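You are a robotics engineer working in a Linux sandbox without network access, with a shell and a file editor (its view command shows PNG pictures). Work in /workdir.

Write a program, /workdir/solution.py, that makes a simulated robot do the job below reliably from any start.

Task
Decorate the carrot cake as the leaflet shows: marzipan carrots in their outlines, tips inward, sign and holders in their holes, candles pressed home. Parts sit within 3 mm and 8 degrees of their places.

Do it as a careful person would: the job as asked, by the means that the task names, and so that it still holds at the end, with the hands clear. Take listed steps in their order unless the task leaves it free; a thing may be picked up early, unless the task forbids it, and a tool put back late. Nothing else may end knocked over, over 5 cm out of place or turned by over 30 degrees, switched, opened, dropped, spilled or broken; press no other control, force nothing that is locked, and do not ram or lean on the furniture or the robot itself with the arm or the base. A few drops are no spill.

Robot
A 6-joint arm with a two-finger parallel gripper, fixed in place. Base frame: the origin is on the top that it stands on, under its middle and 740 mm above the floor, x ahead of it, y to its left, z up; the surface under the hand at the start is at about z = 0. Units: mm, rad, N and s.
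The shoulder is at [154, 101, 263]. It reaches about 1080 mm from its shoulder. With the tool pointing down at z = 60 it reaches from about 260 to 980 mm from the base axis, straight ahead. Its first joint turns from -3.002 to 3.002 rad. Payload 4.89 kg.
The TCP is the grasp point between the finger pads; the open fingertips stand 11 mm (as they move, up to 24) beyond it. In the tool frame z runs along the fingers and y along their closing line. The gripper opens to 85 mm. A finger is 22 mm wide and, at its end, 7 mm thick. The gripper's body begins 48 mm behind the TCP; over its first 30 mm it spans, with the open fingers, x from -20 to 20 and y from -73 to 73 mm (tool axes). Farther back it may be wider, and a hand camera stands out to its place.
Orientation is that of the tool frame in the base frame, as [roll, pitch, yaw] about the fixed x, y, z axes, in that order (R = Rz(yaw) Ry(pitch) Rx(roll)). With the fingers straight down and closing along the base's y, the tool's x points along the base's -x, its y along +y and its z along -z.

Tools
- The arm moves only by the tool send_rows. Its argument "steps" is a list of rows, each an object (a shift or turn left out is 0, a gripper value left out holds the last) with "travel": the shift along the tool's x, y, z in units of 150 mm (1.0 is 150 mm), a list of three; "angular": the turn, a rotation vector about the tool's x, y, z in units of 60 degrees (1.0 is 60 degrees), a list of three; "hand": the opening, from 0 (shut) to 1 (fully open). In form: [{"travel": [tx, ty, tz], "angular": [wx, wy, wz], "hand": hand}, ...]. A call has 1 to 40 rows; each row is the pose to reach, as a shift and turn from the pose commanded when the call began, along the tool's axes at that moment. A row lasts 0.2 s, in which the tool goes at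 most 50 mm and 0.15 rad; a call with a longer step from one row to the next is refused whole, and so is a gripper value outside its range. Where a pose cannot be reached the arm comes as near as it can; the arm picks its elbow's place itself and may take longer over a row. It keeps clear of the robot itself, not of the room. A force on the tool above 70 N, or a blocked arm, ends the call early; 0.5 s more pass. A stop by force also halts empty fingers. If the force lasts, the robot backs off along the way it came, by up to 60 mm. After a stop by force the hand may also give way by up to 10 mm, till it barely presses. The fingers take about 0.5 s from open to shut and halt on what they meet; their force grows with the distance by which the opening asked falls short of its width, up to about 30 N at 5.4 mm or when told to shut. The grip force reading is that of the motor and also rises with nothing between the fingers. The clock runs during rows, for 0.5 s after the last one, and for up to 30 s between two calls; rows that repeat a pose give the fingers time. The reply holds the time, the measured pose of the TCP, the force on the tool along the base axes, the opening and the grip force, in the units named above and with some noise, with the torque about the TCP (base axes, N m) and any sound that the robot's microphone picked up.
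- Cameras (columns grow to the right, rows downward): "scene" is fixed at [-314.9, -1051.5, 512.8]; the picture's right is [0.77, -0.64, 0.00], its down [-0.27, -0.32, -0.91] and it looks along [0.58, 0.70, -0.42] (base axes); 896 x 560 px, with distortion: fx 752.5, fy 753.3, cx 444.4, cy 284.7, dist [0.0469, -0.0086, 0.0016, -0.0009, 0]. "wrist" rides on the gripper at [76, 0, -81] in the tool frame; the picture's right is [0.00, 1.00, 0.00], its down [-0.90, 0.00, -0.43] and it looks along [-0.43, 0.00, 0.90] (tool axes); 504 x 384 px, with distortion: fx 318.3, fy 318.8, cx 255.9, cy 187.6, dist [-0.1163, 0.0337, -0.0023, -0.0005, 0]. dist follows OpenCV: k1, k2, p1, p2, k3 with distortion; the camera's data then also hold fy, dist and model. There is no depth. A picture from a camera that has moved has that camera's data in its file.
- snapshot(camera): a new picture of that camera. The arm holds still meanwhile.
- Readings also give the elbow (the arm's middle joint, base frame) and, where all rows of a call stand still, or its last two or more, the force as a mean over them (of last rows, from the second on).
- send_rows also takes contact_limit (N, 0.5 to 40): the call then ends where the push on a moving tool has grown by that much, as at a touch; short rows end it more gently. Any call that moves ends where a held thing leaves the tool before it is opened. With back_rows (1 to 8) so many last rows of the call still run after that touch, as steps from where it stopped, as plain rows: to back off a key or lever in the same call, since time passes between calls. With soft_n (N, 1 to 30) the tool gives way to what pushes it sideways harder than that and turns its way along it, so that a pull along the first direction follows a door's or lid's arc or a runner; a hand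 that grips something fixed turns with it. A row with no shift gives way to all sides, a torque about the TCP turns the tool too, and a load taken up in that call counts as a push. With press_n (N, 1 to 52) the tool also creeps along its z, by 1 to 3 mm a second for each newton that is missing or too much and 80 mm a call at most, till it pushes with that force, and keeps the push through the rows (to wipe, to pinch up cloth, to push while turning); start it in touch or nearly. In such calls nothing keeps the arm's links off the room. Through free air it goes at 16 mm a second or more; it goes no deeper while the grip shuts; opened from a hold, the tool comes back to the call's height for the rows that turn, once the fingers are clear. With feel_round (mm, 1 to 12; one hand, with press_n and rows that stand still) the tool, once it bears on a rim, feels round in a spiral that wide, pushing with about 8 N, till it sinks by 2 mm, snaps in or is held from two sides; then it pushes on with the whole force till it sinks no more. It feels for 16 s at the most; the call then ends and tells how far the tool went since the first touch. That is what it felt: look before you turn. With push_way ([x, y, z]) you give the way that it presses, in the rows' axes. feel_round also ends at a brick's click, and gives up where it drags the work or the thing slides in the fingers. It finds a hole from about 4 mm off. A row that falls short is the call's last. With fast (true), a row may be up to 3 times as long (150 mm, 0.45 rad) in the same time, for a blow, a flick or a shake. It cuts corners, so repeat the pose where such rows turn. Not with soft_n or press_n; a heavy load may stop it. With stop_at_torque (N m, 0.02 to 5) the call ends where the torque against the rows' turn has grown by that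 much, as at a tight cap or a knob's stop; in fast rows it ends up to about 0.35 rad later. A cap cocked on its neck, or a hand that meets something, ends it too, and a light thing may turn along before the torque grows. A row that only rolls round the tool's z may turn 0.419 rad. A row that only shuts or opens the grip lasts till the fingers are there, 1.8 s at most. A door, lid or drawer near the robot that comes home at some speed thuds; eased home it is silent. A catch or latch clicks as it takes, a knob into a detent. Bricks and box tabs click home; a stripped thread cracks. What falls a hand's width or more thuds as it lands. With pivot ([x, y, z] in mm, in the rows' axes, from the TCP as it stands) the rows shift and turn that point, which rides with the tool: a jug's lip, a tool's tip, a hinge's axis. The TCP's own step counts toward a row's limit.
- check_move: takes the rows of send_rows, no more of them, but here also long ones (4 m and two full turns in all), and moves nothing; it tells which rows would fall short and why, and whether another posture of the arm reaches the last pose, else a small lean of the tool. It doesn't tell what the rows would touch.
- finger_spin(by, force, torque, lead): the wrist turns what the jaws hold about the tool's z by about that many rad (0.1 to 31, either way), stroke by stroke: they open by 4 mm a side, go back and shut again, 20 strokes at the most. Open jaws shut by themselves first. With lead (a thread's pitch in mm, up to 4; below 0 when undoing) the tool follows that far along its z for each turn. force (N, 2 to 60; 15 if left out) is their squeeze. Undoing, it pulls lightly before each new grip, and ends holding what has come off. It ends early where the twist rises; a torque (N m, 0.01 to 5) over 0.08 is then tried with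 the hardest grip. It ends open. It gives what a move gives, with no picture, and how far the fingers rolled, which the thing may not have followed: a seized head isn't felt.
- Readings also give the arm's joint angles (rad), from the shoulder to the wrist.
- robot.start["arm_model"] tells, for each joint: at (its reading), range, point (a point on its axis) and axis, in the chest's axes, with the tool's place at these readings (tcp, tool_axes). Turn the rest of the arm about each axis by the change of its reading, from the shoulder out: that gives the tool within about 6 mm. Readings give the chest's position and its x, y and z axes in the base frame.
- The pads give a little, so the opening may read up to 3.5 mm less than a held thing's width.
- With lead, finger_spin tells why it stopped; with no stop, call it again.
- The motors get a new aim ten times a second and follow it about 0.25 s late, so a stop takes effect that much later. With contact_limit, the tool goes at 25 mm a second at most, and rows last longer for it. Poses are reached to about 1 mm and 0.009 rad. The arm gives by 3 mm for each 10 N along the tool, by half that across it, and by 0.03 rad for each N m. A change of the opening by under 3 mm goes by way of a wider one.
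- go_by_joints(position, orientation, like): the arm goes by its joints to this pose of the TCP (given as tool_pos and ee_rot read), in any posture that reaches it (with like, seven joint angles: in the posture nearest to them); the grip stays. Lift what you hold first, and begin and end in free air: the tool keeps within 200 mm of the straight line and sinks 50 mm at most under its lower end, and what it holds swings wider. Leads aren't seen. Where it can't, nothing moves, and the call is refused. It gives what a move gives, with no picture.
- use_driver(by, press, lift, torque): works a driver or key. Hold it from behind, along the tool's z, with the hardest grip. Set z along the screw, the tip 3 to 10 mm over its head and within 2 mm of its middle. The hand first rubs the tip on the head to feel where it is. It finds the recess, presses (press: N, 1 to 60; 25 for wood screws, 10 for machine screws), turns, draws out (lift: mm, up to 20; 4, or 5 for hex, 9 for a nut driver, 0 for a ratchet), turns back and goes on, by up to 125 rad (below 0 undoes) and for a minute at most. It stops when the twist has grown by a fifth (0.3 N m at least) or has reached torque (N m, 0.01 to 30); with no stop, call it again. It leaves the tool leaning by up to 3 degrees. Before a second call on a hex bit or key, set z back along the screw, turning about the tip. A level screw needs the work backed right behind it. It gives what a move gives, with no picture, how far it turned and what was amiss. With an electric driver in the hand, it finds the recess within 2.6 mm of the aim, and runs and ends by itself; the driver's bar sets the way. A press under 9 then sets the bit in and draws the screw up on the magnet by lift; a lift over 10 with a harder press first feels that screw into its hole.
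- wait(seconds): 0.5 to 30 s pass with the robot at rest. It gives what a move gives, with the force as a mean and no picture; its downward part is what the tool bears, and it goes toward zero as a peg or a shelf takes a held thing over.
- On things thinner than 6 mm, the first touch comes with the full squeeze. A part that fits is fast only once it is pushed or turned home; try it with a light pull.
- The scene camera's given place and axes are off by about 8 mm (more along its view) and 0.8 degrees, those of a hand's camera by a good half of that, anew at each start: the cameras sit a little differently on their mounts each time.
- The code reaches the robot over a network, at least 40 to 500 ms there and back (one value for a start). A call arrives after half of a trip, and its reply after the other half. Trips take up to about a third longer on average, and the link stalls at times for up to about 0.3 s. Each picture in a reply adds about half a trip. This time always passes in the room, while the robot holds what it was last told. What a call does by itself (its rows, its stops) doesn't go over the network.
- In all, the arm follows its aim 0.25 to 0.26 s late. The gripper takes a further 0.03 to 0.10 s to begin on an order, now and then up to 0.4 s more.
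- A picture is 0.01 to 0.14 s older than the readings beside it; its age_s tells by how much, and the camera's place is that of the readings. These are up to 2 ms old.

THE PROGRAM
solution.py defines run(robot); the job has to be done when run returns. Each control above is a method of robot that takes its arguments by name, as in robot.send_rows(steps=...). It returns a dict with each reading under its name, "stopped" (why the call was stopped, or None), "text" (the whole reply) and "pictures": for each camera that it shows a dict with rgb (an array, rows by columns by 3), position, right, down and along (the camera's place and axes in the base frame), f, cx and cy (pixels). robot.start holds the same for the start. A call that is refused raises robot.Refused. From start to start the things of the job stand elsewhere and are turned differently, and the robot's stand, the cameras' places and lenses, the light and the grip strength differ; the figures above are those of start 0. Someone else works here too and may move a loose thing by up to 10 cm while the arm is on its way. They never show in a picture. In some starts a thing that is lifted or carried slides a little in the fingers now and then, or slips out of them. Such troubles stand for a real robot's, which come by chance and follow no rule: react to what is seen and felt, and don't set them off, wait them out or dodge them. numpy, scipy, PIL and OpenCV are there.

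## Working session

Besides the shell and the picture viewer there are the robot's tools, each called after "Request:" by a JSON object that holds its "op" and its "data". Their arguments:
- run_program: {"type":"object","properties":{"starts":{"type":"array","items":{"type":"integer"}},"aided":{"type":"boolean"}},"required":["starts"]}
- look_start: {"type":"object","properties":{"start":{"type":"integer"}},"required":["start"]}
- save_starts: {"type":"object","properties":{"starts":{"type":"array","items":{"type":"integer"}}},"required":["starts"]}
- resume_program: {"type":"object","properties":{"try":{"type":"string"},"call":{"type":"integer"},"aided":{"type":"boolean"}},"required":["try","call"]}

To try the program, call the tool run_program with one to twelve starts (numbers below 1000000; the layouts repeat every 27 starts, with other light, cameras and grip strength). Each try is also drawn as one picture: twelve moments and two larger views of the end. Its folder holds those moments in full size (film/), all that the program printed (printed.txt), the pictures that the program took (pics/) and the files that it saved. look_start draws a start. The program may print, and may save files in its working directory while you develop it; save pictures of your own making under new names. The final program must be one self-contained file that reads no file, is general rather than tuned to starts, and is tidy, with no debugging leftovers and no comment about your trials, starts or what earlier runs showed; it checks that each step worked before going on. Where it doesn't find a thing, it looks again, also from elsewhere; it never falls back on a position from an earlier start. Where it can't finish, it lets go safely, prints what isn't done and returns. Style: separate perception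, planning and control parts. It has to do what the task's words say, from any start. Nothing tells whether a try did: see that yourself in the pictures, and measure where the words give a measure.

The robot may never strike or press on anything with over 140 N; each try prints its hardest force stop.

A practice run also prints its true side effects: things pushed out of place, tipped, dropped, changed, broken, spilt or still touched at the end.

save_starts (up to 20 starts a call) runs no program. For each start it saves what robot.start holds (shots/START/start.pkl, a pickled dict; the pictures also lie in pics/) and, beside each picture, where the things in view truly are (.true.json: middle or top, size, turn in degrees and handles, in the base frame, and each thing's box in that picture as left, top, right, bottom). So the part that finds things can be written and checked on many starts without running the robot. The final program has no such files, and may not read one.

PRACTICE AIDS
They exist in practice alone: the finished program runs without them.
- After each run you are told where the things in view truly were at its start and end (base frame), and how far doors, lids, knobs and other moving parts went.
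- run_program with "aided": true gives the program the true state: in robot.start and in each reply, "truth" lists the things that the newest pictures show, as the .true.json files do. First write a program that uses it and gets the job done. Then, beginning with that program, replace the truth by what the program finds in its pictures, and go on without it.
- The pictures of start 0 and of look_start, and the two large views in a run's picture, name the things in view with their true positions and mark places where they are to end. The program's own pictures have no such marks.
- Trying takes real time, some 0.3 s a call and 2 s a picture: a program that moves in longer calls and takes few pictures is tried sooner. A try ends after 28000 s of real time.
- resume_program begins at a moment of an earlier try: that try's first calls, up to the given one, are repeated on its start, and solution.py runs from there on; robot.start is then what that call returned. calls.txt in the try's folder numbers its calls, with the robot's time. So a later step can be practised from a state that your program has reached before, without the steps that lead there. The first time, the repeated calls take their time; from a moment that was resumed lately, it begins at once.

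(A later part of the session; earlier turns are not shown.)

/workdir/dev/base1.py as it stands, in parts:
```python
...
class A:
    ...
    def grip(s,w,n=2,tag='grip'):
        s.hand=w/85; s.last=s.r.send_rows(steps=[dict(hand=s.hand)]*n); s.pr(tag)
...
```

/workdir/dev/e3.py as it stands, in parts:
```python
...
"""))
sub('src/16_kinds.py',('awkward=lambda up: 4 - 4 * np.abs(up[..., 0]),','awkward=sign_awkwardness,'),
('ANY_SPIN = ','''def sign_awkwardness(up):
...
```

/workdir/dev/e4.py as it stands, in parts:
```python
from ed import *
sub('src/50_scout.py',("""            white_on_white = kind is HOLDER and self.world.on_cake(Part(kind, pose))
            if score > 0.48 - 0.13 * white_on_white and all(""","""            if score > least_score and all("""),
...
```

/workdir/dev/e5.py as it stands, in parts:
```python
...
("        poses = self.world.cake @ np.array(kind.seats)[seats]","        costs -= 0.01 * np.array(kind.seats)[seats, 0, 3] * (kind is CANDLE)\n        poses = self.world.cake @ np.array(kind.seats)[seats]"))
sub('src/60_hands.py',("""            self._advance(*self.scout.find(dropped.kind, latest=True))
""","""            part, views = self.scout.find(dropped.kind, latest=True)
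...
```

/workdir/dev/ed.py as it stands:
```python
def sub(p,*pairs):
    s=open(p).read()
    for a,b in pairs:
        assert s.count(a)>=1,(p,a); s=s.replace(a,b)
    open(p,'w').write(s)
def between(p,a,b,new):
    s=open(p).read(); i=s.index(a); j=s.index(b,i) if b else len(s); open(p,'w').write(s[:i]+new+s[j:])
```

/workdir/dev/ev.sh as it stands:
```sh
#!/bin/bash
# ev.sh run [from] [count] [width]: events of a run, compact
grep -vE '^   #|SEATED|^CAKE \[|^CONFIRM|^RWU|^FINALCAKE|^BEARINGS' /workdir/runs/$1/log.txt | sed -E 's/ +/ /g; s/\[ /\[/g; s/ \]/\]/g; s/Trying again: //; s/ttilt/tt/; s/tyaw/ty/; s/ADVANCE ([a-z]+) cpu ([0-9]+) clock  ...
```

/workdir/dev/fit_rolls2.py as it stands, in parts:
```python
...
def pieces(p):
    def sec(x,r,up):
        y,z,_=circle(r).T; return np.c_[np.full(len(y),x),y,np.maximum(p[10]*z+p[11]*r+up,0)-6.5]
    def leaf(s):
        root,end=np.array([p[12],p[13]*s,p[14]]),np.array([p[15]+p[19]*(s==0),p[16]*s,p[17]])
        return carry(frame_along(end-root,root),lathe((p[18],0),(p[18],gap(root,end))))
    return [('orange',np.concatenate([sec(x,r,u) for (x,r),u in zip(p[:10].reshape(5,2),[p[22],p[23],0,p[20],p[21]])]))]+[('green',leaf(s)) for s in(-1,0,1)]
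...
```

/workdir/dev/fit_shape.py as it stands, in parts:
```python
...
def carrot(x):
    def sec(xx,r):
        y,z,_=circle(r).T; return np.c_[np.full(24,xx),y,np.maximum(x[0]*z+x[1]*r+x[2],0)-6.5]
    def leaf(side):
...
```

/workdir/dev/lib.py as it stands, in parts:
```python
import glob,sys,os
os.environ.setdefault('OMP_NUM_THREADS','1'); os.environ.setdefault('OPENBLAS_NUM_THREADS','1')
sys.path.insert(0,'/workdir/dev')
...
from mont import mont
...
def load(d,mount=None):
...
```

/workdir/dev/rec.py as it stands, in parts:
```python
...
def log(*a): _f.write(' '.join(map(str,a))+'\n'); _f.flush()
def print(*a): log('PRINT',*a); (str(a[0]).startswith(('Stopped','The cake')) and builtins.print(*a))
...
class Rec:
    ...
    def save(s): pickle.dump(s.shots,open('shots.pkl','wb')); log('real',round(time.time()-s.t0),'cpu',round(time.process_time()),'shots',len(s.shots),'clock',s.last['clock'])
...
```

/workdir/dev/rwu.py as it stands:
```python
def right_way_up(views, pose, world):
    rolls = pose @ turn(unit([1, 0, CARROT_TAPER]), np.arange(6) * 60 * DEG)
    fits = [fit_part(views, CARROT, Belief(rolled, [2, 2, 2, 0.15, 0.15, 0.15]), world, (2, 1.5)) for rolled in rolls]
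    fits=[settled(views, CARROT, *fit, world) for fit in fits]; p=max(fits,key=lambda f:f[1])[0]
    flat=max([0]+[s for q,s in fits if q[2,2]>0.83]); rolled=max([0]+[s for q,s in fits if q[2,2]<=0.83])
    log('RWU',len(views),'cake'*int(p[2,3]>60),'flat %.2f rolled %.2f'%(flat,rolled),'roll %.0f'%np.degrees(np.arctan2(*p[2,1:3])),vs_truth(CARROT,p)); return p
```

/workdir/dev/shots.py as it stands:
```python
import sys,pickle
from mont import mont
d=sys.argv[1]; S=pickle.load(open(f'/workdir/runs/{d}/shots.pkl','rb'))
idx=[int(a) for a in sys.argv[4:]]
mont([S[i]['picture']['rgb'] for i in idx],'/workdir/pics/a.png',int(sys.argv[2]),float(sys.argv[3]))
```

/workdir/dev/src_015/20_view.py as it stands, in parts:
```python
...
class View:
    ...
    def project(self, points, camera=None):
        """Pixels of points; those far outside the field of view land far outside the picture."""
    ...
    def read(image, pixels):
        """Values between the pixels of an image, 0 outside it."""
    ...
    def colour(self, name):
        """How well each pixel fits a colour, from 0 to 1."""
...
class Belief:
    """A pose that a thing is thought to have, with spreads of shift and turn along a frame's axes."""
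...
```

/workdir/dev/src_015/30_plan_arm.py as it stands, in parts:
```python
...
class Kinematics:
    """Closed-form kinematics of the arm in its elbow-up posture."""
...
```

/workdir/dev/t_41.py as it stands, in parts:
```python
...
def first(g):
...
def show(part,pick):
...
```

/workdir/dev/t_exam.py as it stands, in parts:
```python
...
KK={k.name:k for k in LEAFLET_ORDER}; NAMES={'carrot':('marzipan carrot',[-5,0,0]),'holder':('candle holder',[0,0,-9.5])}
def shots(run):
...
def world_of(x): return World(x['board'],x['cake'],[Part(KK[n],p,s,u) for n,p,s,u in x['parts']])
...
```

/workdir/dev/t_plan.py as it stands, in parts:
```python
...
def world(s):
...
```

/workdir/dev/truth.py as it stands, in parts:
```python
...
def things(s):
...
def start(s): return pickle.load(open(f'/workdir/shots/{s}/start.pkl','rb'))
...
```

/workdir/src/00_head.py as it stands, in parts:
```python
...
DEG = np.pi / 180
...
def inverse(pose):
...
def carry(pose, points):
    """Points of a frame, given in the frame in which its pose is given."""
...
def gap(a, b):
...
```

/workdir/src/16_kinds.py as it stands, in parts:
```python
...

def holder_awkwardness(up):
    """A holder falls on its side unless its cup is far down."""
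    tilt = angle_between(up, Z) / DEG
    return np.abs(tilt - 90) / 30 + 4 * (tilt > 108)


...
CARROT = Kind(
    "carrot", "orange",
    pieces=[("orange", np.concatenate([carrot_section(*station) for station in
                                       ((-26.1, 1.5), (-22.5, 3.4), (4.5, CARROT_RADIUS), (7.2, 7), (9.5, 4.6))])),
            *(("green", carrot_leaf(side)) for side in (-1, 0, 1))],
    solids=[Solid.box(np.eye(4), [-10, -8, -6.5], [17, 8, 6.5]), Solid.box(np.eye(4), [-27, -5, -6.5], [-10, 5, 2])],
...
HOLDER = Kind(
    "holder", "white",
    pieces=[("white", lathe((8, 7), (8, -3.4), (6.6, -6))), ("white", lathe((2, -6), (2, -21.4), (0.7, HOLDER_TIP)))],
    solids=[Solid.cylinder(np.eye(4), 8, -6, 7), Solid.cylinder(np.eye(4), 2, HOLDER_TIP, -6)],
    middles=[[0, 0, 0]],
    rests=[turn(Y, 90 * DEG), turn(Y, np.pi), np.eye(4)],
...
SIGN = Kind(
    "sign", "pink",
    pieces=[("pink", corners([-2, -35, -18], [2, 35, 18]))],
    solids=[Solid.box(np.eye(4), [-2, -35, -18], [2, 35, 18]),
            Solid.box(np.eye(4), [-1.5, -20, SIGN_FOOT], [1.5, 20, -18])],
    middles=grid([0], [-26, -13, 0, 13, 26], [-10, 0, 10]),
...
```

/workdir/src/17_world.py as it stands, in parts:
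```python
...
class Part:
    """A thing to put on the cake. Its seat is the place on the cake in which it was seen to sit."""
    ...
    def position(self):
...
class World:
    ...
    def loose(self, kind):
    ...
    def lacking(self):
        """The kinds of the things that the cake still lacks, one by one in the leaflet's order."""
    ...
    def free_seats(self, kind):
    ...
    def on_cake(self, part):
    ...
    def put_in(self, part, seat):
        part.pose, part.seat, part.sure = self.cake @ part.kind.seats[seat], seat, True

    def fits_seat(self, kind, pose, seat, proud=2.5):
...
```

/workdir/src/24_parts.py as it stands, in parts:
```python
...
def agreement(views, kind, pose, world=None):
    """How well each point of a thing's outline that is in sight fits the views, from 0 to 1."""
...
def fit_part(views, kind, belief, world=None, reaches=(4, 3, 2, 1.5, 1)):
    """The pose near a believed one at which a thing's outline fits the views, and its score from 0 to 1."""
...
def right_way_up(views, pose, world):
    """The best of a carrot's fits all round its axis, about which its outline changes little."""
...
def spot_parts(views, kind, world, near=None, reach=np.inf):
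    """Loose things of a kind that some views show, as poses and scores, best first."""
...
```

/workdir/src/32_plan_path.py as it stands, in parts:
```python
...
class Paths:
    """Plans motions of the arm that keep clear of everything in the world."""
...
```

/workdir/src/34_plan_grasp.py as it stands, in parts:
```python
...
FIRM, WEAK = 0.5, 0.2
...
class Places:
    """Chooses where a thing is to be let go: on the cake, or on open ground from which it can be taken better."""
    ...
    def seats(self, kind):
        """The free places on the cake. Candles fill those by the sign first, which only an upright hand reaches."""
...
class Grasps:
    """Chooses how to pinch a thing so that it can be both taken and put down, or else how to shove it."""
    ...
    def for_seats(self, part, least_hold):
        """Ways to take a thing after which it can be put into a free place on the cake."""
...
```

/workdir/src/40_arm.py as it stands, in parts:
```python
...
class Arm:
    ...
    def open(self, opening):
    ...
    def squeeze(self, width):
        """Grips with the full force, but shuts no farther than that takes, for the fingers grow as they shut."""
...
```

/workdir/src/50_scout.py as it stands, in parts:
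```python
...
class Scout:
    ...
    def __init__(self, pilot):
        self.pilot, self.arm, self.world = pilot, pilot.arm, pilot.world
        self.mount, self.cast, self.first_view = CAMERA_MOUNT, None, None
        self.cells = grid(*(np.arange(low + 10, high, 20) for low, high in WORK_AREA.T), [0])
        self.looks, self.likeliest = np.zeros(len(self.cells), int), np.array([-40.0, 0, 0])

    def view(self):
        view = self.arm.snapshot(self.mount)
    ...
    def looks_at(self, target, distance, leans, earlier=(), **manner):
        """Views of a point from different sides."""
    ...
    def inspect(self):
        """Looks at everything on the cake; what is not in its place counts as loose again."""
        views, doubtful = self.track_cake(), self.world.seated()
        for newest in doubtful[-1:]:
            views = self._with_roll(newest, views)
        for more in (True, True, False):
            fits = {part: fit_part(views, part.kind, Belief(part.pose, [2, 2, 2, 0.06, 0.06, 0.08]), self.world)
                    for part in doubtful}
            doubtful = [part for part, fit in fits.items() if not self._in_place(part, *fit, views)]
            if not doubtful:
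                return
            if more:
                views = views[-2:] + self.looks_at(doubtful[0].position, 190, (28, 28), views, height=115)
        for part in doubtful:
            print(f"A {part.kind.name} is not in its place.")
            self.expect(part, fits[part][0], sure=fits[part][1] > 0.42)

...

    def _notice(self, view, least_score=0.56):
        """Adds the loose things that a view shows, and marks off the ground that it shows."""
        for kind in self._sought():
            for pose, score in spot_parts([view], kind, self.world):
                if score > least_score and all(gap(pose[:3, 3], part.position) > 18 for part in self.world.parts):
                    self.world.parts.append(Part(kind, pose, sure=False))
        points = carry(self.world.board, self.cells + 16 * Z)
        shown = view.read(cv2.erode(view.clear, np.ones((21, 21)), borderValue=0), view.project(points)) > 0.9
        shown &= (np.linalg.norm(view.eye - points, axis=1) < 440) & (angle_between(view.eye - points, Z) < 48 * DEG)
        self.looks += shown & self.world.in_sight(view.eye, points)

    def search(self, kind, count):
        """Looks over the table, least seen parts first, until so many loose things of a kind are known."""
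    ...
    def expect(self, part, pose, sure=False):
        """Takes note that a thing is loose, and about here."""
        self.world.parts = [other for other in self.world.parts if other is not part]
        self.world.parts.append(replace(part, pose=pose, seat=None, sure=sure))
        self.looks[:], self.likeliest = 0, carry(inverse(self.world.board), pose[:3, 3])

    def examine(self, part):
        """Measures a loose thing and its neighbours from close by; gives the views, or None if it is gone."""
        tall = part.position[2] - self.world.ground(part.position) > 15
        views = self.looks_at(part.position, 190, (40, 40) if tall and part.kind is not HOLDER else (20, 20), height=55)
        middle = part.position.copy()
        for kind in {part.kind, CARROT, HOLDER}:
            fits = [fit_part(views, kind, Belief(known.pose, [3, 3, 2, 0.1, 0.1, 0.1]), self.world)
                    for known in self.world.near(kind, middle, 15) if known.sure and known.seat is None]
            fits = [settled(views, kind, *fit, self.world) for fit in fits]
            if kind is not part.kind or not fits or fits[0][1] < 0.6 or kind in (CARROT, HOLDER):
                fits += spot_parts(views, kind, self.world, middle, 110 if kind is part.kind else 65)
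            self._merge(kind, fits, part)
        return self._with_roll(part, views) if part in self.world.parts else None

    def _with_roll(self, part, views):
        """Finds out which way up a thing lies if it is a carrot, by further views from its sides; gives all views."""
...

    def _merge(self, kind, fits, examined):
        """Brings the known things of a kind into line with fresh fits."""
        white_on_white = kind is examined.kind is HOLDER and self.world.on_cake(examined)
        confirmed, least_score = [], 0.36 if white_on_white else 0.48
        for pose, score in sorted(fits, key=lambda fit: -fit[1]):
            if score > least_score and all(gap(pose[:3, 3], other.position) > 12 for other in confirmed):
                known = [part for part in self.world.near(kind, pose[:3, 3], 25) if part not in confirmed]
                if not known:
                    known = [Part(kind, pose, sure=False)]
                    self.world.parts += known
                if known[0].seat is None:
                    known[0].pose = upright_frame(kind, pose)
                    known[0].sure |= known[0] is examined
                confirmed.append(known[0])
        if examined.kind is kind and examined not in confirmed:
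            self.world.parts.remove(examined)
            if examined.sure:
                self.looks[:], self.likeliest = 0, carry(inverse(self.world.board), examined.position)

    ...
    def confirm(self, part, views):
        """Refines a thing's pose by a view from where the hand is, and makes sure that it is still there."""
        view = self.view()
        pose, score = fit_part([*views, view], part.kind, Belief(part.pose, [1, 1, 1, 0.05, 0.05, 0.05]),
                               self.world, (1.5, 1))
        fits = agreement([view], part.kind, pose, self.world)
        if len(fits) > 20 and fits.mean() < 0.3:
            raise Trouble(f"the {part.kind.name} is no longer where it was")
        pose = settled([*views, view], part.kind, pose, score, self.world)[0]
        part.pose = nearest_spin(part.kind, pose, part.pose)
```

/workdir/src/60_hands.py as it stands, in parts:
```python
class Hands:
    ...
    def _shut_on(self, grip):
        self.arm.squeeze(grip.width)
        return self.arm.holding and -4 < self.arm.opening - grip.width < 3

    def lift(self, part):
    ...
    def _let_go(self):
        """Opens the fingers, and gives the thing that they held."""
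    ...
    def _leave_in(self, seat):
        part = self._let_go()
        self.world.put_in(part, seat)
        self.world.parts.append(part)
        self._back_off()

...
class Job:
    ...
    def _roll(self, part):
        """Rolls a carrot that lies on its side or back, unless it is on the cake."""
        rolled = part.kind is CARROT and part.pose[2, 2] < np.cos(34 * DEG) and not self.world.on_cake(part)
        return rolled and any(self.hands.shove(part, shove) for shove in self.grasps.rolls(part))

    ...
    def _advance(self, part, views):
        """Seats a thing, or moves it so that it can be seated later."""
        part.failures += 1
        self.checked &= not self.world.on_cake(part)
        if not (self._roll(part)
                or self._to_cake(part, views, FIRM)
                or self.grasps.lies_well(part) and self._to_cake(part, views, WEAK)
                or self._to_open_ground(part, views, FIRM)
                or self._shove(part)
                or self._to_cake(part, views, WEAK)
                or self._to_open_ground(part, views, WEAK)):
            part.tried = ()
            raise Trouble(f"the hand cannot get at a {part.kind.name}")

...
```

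```bash
cd /workdir && cat > /tmp/t3.py <<'EOF'
from t_41 import *
st=pickle.load(open('shots/1/start.pkl','rb')) if os.path.exists('shots/1/start.pkl') else pickle.load(open('shots/109/start.pkl','rb'))
S=shots('032_start1'); idx=[i for i,x in enumerate(S) if x['tag'].endswith('confirm')]
for i in idx[3:5]:
    w=world_of(S[i]); G=Grasps(Places(Paths(Kinematics(st),w)))
    print([(p.kind.name,p.position.round().tolist(),p.seat,p.sure) for p in w.parts if p.kind in (CARROT,HOLDER)])
    part=w.loose(CARROT)[0]
    for h in (FIRM,WEAK):
        p,t=first(G.for_seats(part,h)); print('  ',h,p and show(part,p),round(t,1))
EOF
sed -i '1a import os' /tmp/t3.py; ./py /tmp/t3.py; grep -E '^(TOOK carrot|HOVER)' runs/032_start6/log.txt | head -8 | cut -c1-80
```

```text
[('carrot', [291.0, -182.0, 7.0], None, True), ('holder', [174.0, -278.0, 18.0], None, False), ('holder', [58.0, -659.0, 7.0], None, False), ('holder', [177.0, -722.0, 8.0], None, False), ('holder', [201.0, -464.0, 89.0], None, False), ('carrot', [261.0, -422.0, 84.0], np.int64(0), True), ('carrot', [262.0, -519.0, 84.0], np.int64(2), True)]
   0.5 None 0.6
   0.2 None 0.8
[('holder', [174.0, -278.0, 18.0], None, False), ('holder', [58.0, -659.0, 7.0], None, False), ('holder', [177.0, -722.0, 8.0], None, False), ('holder', [201.0, -464.0, 89.0], None, False), ('carrot', [261.0, -422.0, 84.0], np.int64(0), True), ('carrot', [262.0, -519.0, 84.0], np.int64(2), True), ('carrot', [325.0, -169.0, 7.0], None, True)]
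   0.5 None 0.4
   0.2 None 0.6
TOOK carrot grip 0 o25>15.5 3 pad(7,3) skew20 bench
HOVER -1 d0 36v pt16
TOOK carrot grip 0 o32>15.6 0 pad(0,4)  
HOVER 2 d0 0 pt0
TOOK carrot grip 0 o32>15.7 0 pad(0,4)  
HOVER 1 d0 0 pt0
HOVER 1 d0 0 pt0
TOOK carrot grip 0 o32>15.6 44^ pad(-7,3)  
```

```bash
cd /workdir && cat > /tmp/t4.py <<'EOF'
import glob,re,numpy as np
rows=[]
for f in sorted(glob.glob('runs/03*/log.txt')+glob.glob('runs/025*/log.txt')):
    L=[l for l in open(f) if 'snap' not in l]
    for i,l in enumerate(L):
        if l.startswith('TOOK') and 'rows' in L[i-1] and 'rows' in L[i-2]:
            g=lambda s:np.array(eval(re.search(r'\[[-\d., ]+\]',s)[0])); F=np.array(eval(re.search(r'F (\[[-\d., ]+\])',L[i-1])[1]))
            d=g(L[i-1])-g(L[i-2]); rows.append((d[2],np.linalg.norm(d),F[2],np.linalg.norm(F),f[5:16],l.strip()[5:],'LOST' if any('held t' in x or 'passed its' in x for x in L[i:i+6]) else ''))
print(len(rows),np.percentile([r[0] for r in rows],[50,90,97]).round(1))
for r in sorted(rows,reverse=True)[:9]+[r for r in rows if r[-1]]: print('%.1f %.1f Fz %.1f F %.1f'%r[:4],*r[4:])
EOF
./py /tmp/t4.py; dev/ev.sh 032_start12 6 40 300 | cut -c1-300 | grep -vE '^FIND  \| EX (carrot|holder)' | head -24
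```

```text
268 [0.  0.2 1. ]
2.9 2.9 Fz 5.1 F 5.1 032_start1/ carrot grip 0 o32>13.2 15^ pad(2,2)  bench LOST
2.8 3.5 Fz 9.6 F 9.9 025_start53 carrot grip 1 o62>12.4 18v pad(5,3) skew40 bench LOST
2.5 2.5 Fz 7.6 F 7.8 032_start1/ carrot grip 0 o32>12.7 30v pad(4,2)  bench LOST
1.5 1.5 Fz 2.4 F 2.4 030_start20 carrot grip 0 o40>15.1 14^ pad(2,2) skew20 bench 
1.3 1.3 Fz -0.3 F 0.4 032_start12 carrot grip 0 o32>15.4 0 pad(0,4) 
1.2 1.5 Fz 1.0 F 1.0 032_start3/ carrot grip 0 o32>15.7 14^ pad(-4,3) 
1.2 1.2 Fz 3.4 F 3.7 031_start21 carrot grip 0 o32>15.3 3 pad(0,4)  bench 
1.0 1.4 Fz 0.6 F 1.1 032_start6/ candle grip 0 o24>7.4 0 pad(0,17) 
1.0 1.2 Fz 2.2 F 2.5 031_start20 carrot grip 0 o32>14.6 0 pad(0,4) 
2.8 3.5 Fz 9.6 F 9.9 025_start53 carrot grip 1 o62>12.4 18v pad(5,3) skew40 bench LOST
2.9 2.9 Fz 5.1 F 5.1 032_start1/ carrot grip 0 o32>13.2 15^ pad(2,2)  bench LOST
2.5 2.5 Fz 7.6 F 7.8 032_start1/ carrot grip 0 o32>12.7 30v pad(4,2)  bench LOST
DOUBT carrot 2 0.84 [-0.7 -0.3 0.5] [-5.7 1.9 -0.4] err [0.3 1. 0.5] tt 6 ty -170.0
DOUBT carrot 0 0.86 [0.3 0.1 0.3] [6.2 0.9 0.2] err [-0.6 0.1 0.3] tt 6 ty 10.0
DOUBT carrot 2 0.84 [-0.7 -0.2 0.3] [-6.3 0.5 -0.9] err [0.3 0.9 0.4] tt 6 ty -170.0
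FIND  | EX sign [660.6 -409.9 66.8] tilt 2 yaw -90 err [0.3 -0.4 -1.2] tt 3 ty -180.0 | c162
PRINT the sign is no longer where it was.
FIND  | EX sign [660.7 -410. 66.3] tilt 2 yaw -90 err [0.5 -0.5 -1.7] tt 3 ty -180.0 | c166 | TOOK sign grip 0 o20>3.9 1 pad(0,17)  | HOVER 0 d0 6 pt6 | LOW True 
DOUBT carrot 0 0.82 [0.1 -0.2 0.3] [6.2 1.6 0.7] err [-0.8 0.2 0.8] tt 6 ty 10.0
DOUBT sign 0 0.56 [1. 0.9 -1.4] [0.5 -11.3 -0.] err [2.1 -5. -0.4] tt 8 ty -170.0
FIND  | EX candle [270. -206.5 39.8] tilt 0 yaw 38 err [0. 0.5 -1.2] tt 0 ty 0.0 | c173 | TOOK candle grip 0 o24>7.9 0 pad(0,17)  | HOVER 1 d0 5^ pt6 | CAKE? | HOVER 1 d0 6^ pt6 | LOW True heard: snap
FIND  | EX candle [269.9 -261.7 40.2] tilt 0 yaw 19 err [-0.1 0.3 -0.8] tt 0 ty 0.0 | c180 | TOOK candle grip 0 o24>7.9 0 pad(0,17)  | HOVER 0 d0 6^ pt6 | CAKE? | HOVER 0 d0 6^ pt6 | LOW True heard: snap
FIND  | EX candle [269.9 -316.9 39.3] tilt 0 yaw 124 err [-0.1 0.1 -1.7] tt 0 ty 0.0 | c188 | TOOK candle grip 0 o24>7.9 0 pad(0,17)  | HOVER 2 d0 6 pt6 | LOW True heard: snap
FIND  | EX candle [270.1 -372. 40.] tilt 0 yaw -4 err [0.1 -0. -1.] tt 0 ty 0.0 | c195 | TOOK candle grip 0 o24>8.0 0 pad(0,17)  | HOVER 3 d0 6 pt6
PRINT The candle has slid in the fingers. | HOVER 3 d0 10^ pt6 | LOW False  | HOVER 3 d0 11^ pt6 | LOW False (2.2, 0)  | HOVER 3 d0 10^ pt6 | LOW False (-2.2, 0)  | HOVER 3 d0 10^ pt6 | LOW False (0, 1.8)  | HOVER 3 d0 10^ pt6 | LOW False (0, -1.8)  | HOVER 3 d0 10^ pt6 | LOW False (4.5, 0)  | HOVER
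DOUBT candle 2 0.41 [0.6 -1. -0.3] [-1.6 1. 0.] err [-0.3 -0.4 -0.6] tt 6 ty 55.0
DOUBT candle 2 0.37 [1.6 0.2 -0.6] [0.6 -2.1 -0.] err [1. -1.3 -0.8] tt 6 ty 55.0
PRINT The cake is decorated.
real 1750 cpu 204 shots 138 clock 1181.4
```

```bash
cd /workdir && dev/ev.sh 032_start11 1 40 260 | grep -A3 -B1 'no longer' | cut -c1-260; for s in 11 12; do grep -B1 -m1 'sign is no longer' runs/032_start$s/log.txt | head -1; done; for s in 3 47 6; do dev/ev.sh 032_start$s 1 40 230 | grep -A2 -B1 'did not get' ; grep -B4 -m1 'did not get' runs/032_start$s/log.txt | sed -E 's/ +/ /g; s/STOP stopped.*/STOP/; s/\[.mean.*//' | head -3; echo; done
```

```text
FIND  | EX sign [384.2 -24.8 68.4] tilt 1 yaw 45 err [-0.7 -0.1 0.4] tt 5 ty -45.0 | c112
PRINT the sign is no longer where it was.
FIND  | EX sign [383.3 -27. 66.6] tilt 4 yaw 44 err [-0.9 -1. -1.4] tt 5 ty -45.0 | c115 | TOOK sign grip 0 o20>4.3 4 pad(0,17)  | HOVER 0 d0 0 pt0 | LOW True 
FIND  | EX candle [559.9 -402. 40.] tilt 0 yaw 86 err [-0.1 -0. -1.] tt 0 ty 135.0 | c119 | TOOK candle grip 0 o24>8.1 1 pad(0,17)  | HOVER 1 d0 0 pt0 | LOW True heard: snap
FIND  | EX candle [637.7 -324. 40.2] tilt 0 yaw 93 err [-0.3 0. -0.8] tt 0 ty 135.0 | c125 | TOOK candle grip 0 o24>7.9 0 pad(0,17)  | HOVER 0 d0 0 pt0 | LOW True heard: snap
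   #383 snap 72 wrist pinch/confirm
   #421 snap 88 wrist pinch/confirm
FIND  | EX holder [647.5 -399.7 8.6] GONE | EX holder [646. -373.2 8.] tilt 90 yaw 39 err [-0.4 -0.1 -0.] tt 90 ty 129.0 | c118
PRINT the fingers did not get hold of the holder.
FIND  | EX holder [650.5 -374. 8.] tilt 90 yaw 46 err [-0.1 0.2 0.] tt 90 ty 136.0 | c123 | TOOK holder grip 0 o32>15.5 14 pad(0,2) bench | HOVER -1 d0 0 pt90
FIND  | EX holder [520.9 -494.8 8.] tilt 90 yaw 45 err [0.2 0.5 -0.] tt 90 ty 135.0 | c127 | TOOK holder grip 0 o32>15.7 29v pad(2,3)  | HOVER 3 d6 59^ pt0 | CAKE? | HOVER 3 d6 59^ pt0 | LOW True 
 #412 t=716.3 rows 2 [640.9, -392.7, 29.7] [ 165. -0. -121.] F [-0.4, -0.7, -0.5] o 28.3 0.1 
 #413 t=717.4 rows 1 [641.4, -393.8, 30.9] [ 165. 0. -121.] F [0.3, -0.4, 3.1] o 0.1 19.6 
 #414 t=718.5 rows 1 [641.5, -393.3, 29.7] [ 165. 0. -121.] F [0.2, 0.6, 1.2] o 28.6 0.1 

FIND  | EX holder [101.5 -379.4 9.] tilt 99 yaw 125 err [-0.1 -0.1 -0.5] tt 101 ty -137.0 | c124
PRINT the fingers did not get hold of the holder.
FIND  | EX holder [3.6 -527. 8.] tilt 90 yaw -7 err [0.2 0.1 -0.] tt 90 ty 83.0 | c130 | TOOK holder grip 0 o32>15.6 15v pad(-0,3)  | HOVER 2 d6 75^ pt0 | LOW True 
FIND  | EX holder [54.6 -614.6 7.] tilt 180 yaw -96 err [-0.4 -0.5 -0.5] tt 180 ty 168.0 | c134 | TOOK holder grip 1 o32>3.9 14v pad(0,9) bench | HOVER -1 d1 59^ pt105
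 #323 t=644.3 rows 13 {'contact_limit': 4.0} [103.2, -378.0, 41.5] [-179. -20. 165.] F [0.0, -0.4, 0.5] o 52.5 0.0 
 #324 t=645.5 rows 2 [103.1, -378.1, 40.3] [-179. -20. 165.] F [0.0, 1.3, -0.4] o 52.5 0.0 
 #325 t=647.8 rows 7 {'contact_limit': 4.0} [99.8, -377.4, 31.3] [-179. -20. 165.] F [-1.1, 0.2, 0.2] o 52.5 0.0 STOP

FIND  | EX holder [96.9 -720.9 7.9] tilt 90 yaw 68 err [-0.6 0.2 -0.1] tt 90 ty -22.0 | c116
PRINT the fingers did not get hold of the holder.
FIND  | EX holder [309.5 -812.9 7.] tilt 180 yaw -172 err [-0.5 0.1 -0.5] tt 180 ty -125.0 | c121 | TOOK holder grip 1 o32>3.9 14v pad(0,9) bench | HOVER -1 d1 59^ pt105
FIND  | EX holder [47.6 -716. 8.3] tilt 84 yaw -4 err [0.1 -0.3 0.3] tt 83 ty 88.0 | c127 | TOOK holder grip 0 o32>15.5 24v pad(2,4)  | HOVER 3 d6 59^ pt0 | CAKE? | HOVER 3 d6 59^ pt0 | LOW True 
 #393 t=608.8 rows 2 [96.8, -720.0, 25.7] [180. 0. 68.] F [0.3, 0.6, 0.8] o 32.0 0.0 
 #394 t=609.8 rows 1 [96.8, -720.0, 25.7] [180. 0. 68.] F [0.0, 0.0, 0.5] o 0.0 28.9 
 #395 t=610.9 rows 1 [96.8, -720.0, 25.7] [180. 0. 68.] F [0.3, -0.3, -0.7] o 32.0 0.0 
```

```bash
cd /workdir && ./py dev/shots.py 032_start11 3 1 70 71 72; cp pics/a.png pics/b.png; ./py dev/shots.py 032_start12 3 1 86 87 88; ./py -c "
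from PIL import Image
a=Image.open('pics/b.png');b=Image.open('pics/a.png');c=Image.new('RGB',(a.width,a.height*2));c.paste(a,(0,0));c.paste(b,(0,a.height));c.save('pics/a.png')" 2>/dev/null || python3 -c "
from PIL import Image
a=Image.open('pics/b.png');b=Image.open('pics/a.png');c=Image.new('RGB',(a.width,a.height*2));c.paste(a,(0,0));c.paste(b,(0,a.height));c.save('pics/a.png')"
```

```text
(no output)
```

View /workdir/pics/a.png

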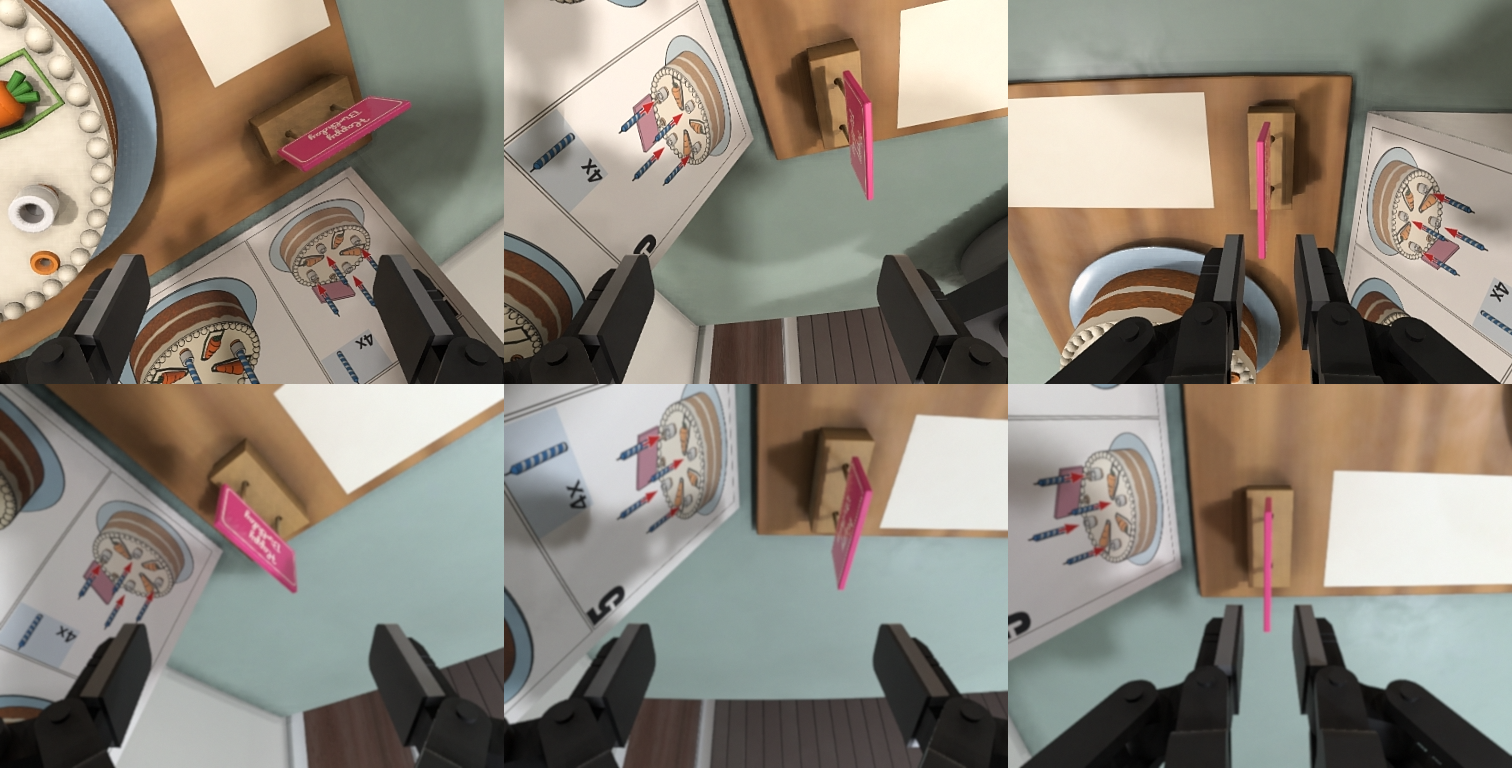

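```bash
cd /workdir && cat > /tmp/t5.py <<'EOF'
from t_exam import *
for d in sorted(glob.glob('runs/032*')+glob.glob('runs/025*')):
    run=d[5:]; S=shots(run); L=open(d+'/log.txt').read().split('\n'); out=[]
    for i,x in enumerate(S):
        if not x['tag'].endswith('confirm'): continue
        j=[k for k,l in enumerate(L) if f' snap {i} ' in l][0]; alarm='no longer' in L[j+1]
        kind=KK[re.search('carrot|holder|sign|candle',L[j+1])[0]]
        if not alarm and kind is not SIGN: continue
        w=world_of(x); v=x['view']; part=min(w.loose(kind),key=lambda p:gap(p.position,carry(v.tool,90*Z)))
        a=agreement([v],kind,part.pose,w).mean()
        p,s=fit_part([v],kind,Belief(part.pose,[1,1,1,.05,.05,.05]),w,(1.5,1))
        core=np.concatenate([0.5*(q+q.mean(axis=0)) for c,q in kind.pieces[:1]])
        cov=v.read(v.colour(kind.pieces[0][0]),v.project(carry(part.pose,core))).mean()
        out.append(f"{kind.name}{'!'*alarm} {a:.2f} {s:.2f} d{gap(p[:3,3],part.position):.1f} c{cov:.2f}")
    print(run,' | '.join(out))
EOF
./py /tmp/t5.py
```

```text
025_start34 sign 0.72 0.80 d0.5 c1.00
025_start41 
025_start43 sign 0.82 0.82 d0.5 c1.00
025_start47 
025_start53 sign 0.69 0.78 d0.6 c1.00
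025_start62 sign 0.72 0.87 d0.5 c1.00
032_start1 
032_start11 sign! 0.19 0.20 d0.6 c0.11 | sign 0.75 0.81 d0.7 c0.98
032_start12 sign! 0.17 0.73 d1.1 c0.65 | sign 0.65 0.71 d0.6 c1.00
032_start3 sign 0.84 0.89 d0.3 c1.00
032_start4 sign 0.37 0.90 d0.9 c1.00
032_start41 carrot! 0.00 0.00 d0.0 c0.00 | sign 0.36 0.86 d0.9 c0.66
032_start47 sign 0.48 0.90 d0.7 c0.98
032_start6 sign 0.65 0.87 d0.4 c1.00
```

```bash
cd /workdir && cat > /tmp/ed1.py <<'EOF'
from ed import *
sub('src/50_scout.py',('''        fits = agreement([view], part.kind, pose, self.world)
        if len(fits) > 20 and fits.mean() < 0.3:
''','''        alone, _ = fit_part([view], part.kind, Belief(pose, [1, 1, 1, 0.05, 0.05, 0.05]), self.world, (1.5, 1))
        fits = agreement([view], part.kind, alone, self.world)
        if len(fits) > 20 and fits.mean() < 0.35:
'''),('''        for newest in doubtful[-1:]:
            views = self._with_roll(newest, views)
''','''        if doubtful and doubtful[-1].kind is CARROT:
            pose, views = self._roll_of(doubtful[-1], views)
            doubtful[-1].pose = pose if is_rolled(pose) else doubtful[-1].pose
'''),('''        self.looks, self.likeliest = np.zeros(len(self.cells), int), np.array([-40.0, 0, 0])
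''','''        self.looks, self.likeliest = np.zeros(len(self.cells), int), np.array([-40.0, 0, 0])
        self.holder_astray = False
'''),('''    def _notice(self, view, least_score=0.56):
''','''    def _spot(self, views, kind, *where):
        """Fits of loose things. Icing often looks like a holder, so none is believed on the cake unless one fell there."""
        return [(pose, score) for pose, score in spot_parts(views, kind, self.world, *where)
                if kind is not HOLDER or self.holder_astray or not self.world.on_cake(Part(kind, pose))]

    def _notice(self, view, least_score=0.56):
'''),('spot_parts([view], kind, self.world):','self._spot([view], kind):'),
('''fits += spot_parts(views, kind, self.world, middle, 110 if kind is part.kind else 65)''','''fits += self._spot(views, kind, middle, 110 if kind is part.kind else 65)'''),
('''        for kind in {part.kind, CARROT, HOLDER}:
''','''        for kind in {part.kind, CARROT, HOLDER} & {*self.world.lacking()}:
'''),
('''        self.looks[:], self.likeliest = 0, carry(inverse(self.world.board), pose[:3, 3])

    def examine''','''        self.looks[:], self.likeliest = 0, carry(inverse(self.world.board), pose[:3, 3])
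        self.holder_astray |= part.kind is HOLDER and gap(pose[:2, 3], self.world.cake[:2, 3]) < 105

    def examine'''),
('white_on_white = kind is examined.kind is HOLDER and self.world.on_cake(examined)','white_on_white = kind is examined.kind is HOLDER and self.world.on_cake(examined) and examined.tried'))
between('src/50_scout.py','        return self._with_roll(part, views) if','    def _merge','''        if part.kind is CARROT and part in self.world.parts:
            part.pose, views = self._roll_of(part, views)
        return views if part in self.world.parts else None

    def _roll_of(self, carrot, views):
        """A carrot's pose with its true side up, as further views from its sides show it; and all the views."""
        with suppress(Trouble):
            views = views + self.looks_at(carrot.position, 175, (50, 50), views, height=55)
        return right_way_up(views, carrot.pose, self.world), views

''')
sub('src/16_kinds.py',('''def holder_awkwardness''','''def is_rolled(carrot_pose):
    """Whether a carrot is rolled so far that it would not fall flat."""
    return abs(np.arctan2(*carrot_pose[2, 1:3])) > 34 * DEG


def holder_awkwardness'''))
sub('src/17_world.py',('''        part.pose, part.seat, part.sure = self.cake @ part.kind.seats[seat], seat, True
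''','''        """Takes note that a thing is in a seat; if that was the last one, any more of its kind were mistaken."""
        self.parts.append(replace(part, pose=self.cake @ part.kind.seats[seat], seat=seat, sure=True))
        self.parts = [other for other in self.parts if other.seat is not None or self.free_seats(other.kind)]

    def forget_unsure(self, near):
        self.parts = [part for part in self.parts if part.sure or gap(part.position, near) > 60]
'''))
sub('src/60_hands.py',('''        part = self._let_go()
        self.world.put_in(part, seat)
        self.world.parts.append(part)
''','''        self.world.put_in(self._let_go(), seat)
'''),('''        self.arm.squeeze(grip.width)
        return self.arm.holding and -4 < self.arm.opening - grip.width < 3
''','''        """Shuts the fingers, and tells whether they hold a thing of the right width without riding up on it."""
        before = self.arm.pose
        self.arm.squeeze(grip.width)
        return self.arm.holding and -4 < self.arm.opening - grip.width < 3 and (self.arm.pose - before)[2, 3] < 2
'''),('part.pose[2, 2] < np.cos(34 * DEG) and not','is_rolled(part.pose) and not'),
('''            part.tried = ()
            raise''','''            part.tried = part.tried[-1:]
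            self.world.forget_unsure(part.position)
            raise'''))
EOF
./py /tmp/ed1.py; grep -n "tried" src/*.py | cut -c1-170
```

```text
src/17_world.py:12:    tried: tuple = ()       # the tool's poses in which it has been pinched or shoved
src/34_plan_grasp.py:60:def untried(part, tools):
src/34_plan_grasp.py:62:    return ~np.any([np.zeros(len(tools), bool), *(alike(tools, tried, 9, 20 * DEG) for tried in part.tried)], axis=0)
src/34_plan_grasp.py:183:        pairs, tried = pairs[np.argsort(bounds.flat[pairs])], np.zeros(0, int)
src/34_plan_grasp.py:190:            usable = np.flatnonzero(reached & (room > LEAST_ROOM) & ~np.isin(sorts, tried))
src/34_plan_grasp.py:193:                tried = np.r_[tried, sorts[batch]]
src/34_plan_grasp.py:197:                if len(tried) > 5000:
src/34_plan_grasp.py:256:        keep[keep] = self.kinematics.joints(tools[keep])[1] & untried(part, tools[keep])
src/34_plan_grasp.py:326:            free = (self.paths.slack(course, Hand(0), solids, 3).min(axis=1) > LEAST_ROOM) & untried(part, starts)
src/34_plan_grasp.py:360:        chosen = np.flatnonzero((touch > 0) & (square > 0.7) & untried(part, starts))
src/50_scout.py:283:        white_on_white = kind is examined.kind is HOLDER and self.world.on_cake(examined) and examined.tried
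src/60_hands.py:26:        part.tried += (tool,)
src/60_hands.py:43:        part.tried += (shove.start,)
src/60_hands.py:268:            part.tried = part.tried[-1:]
```

```bash
cd /workdir && cat > /tmp/ed1.py <<'EOF'
from ed import *
sub('src/50_scout.py',(' and self.world.on_cake(examined) and examined.tried',' and self.world.on_cake(examined)'))
sub('src/60_hands.py',('part.tried = part.tried[-1:]','part.tried = ()'))
EOF
./py /tmp/ed1.py; ./py dev/build.py dev/rec.py dev/rwu.py; python3 -m pyflakes solution.py 2>&1 | head -5; ./py /tmp/t3.py >/dev/null && echo ok
```

```text
2643 lines
python3.13: No module named pyflakes
ok
```

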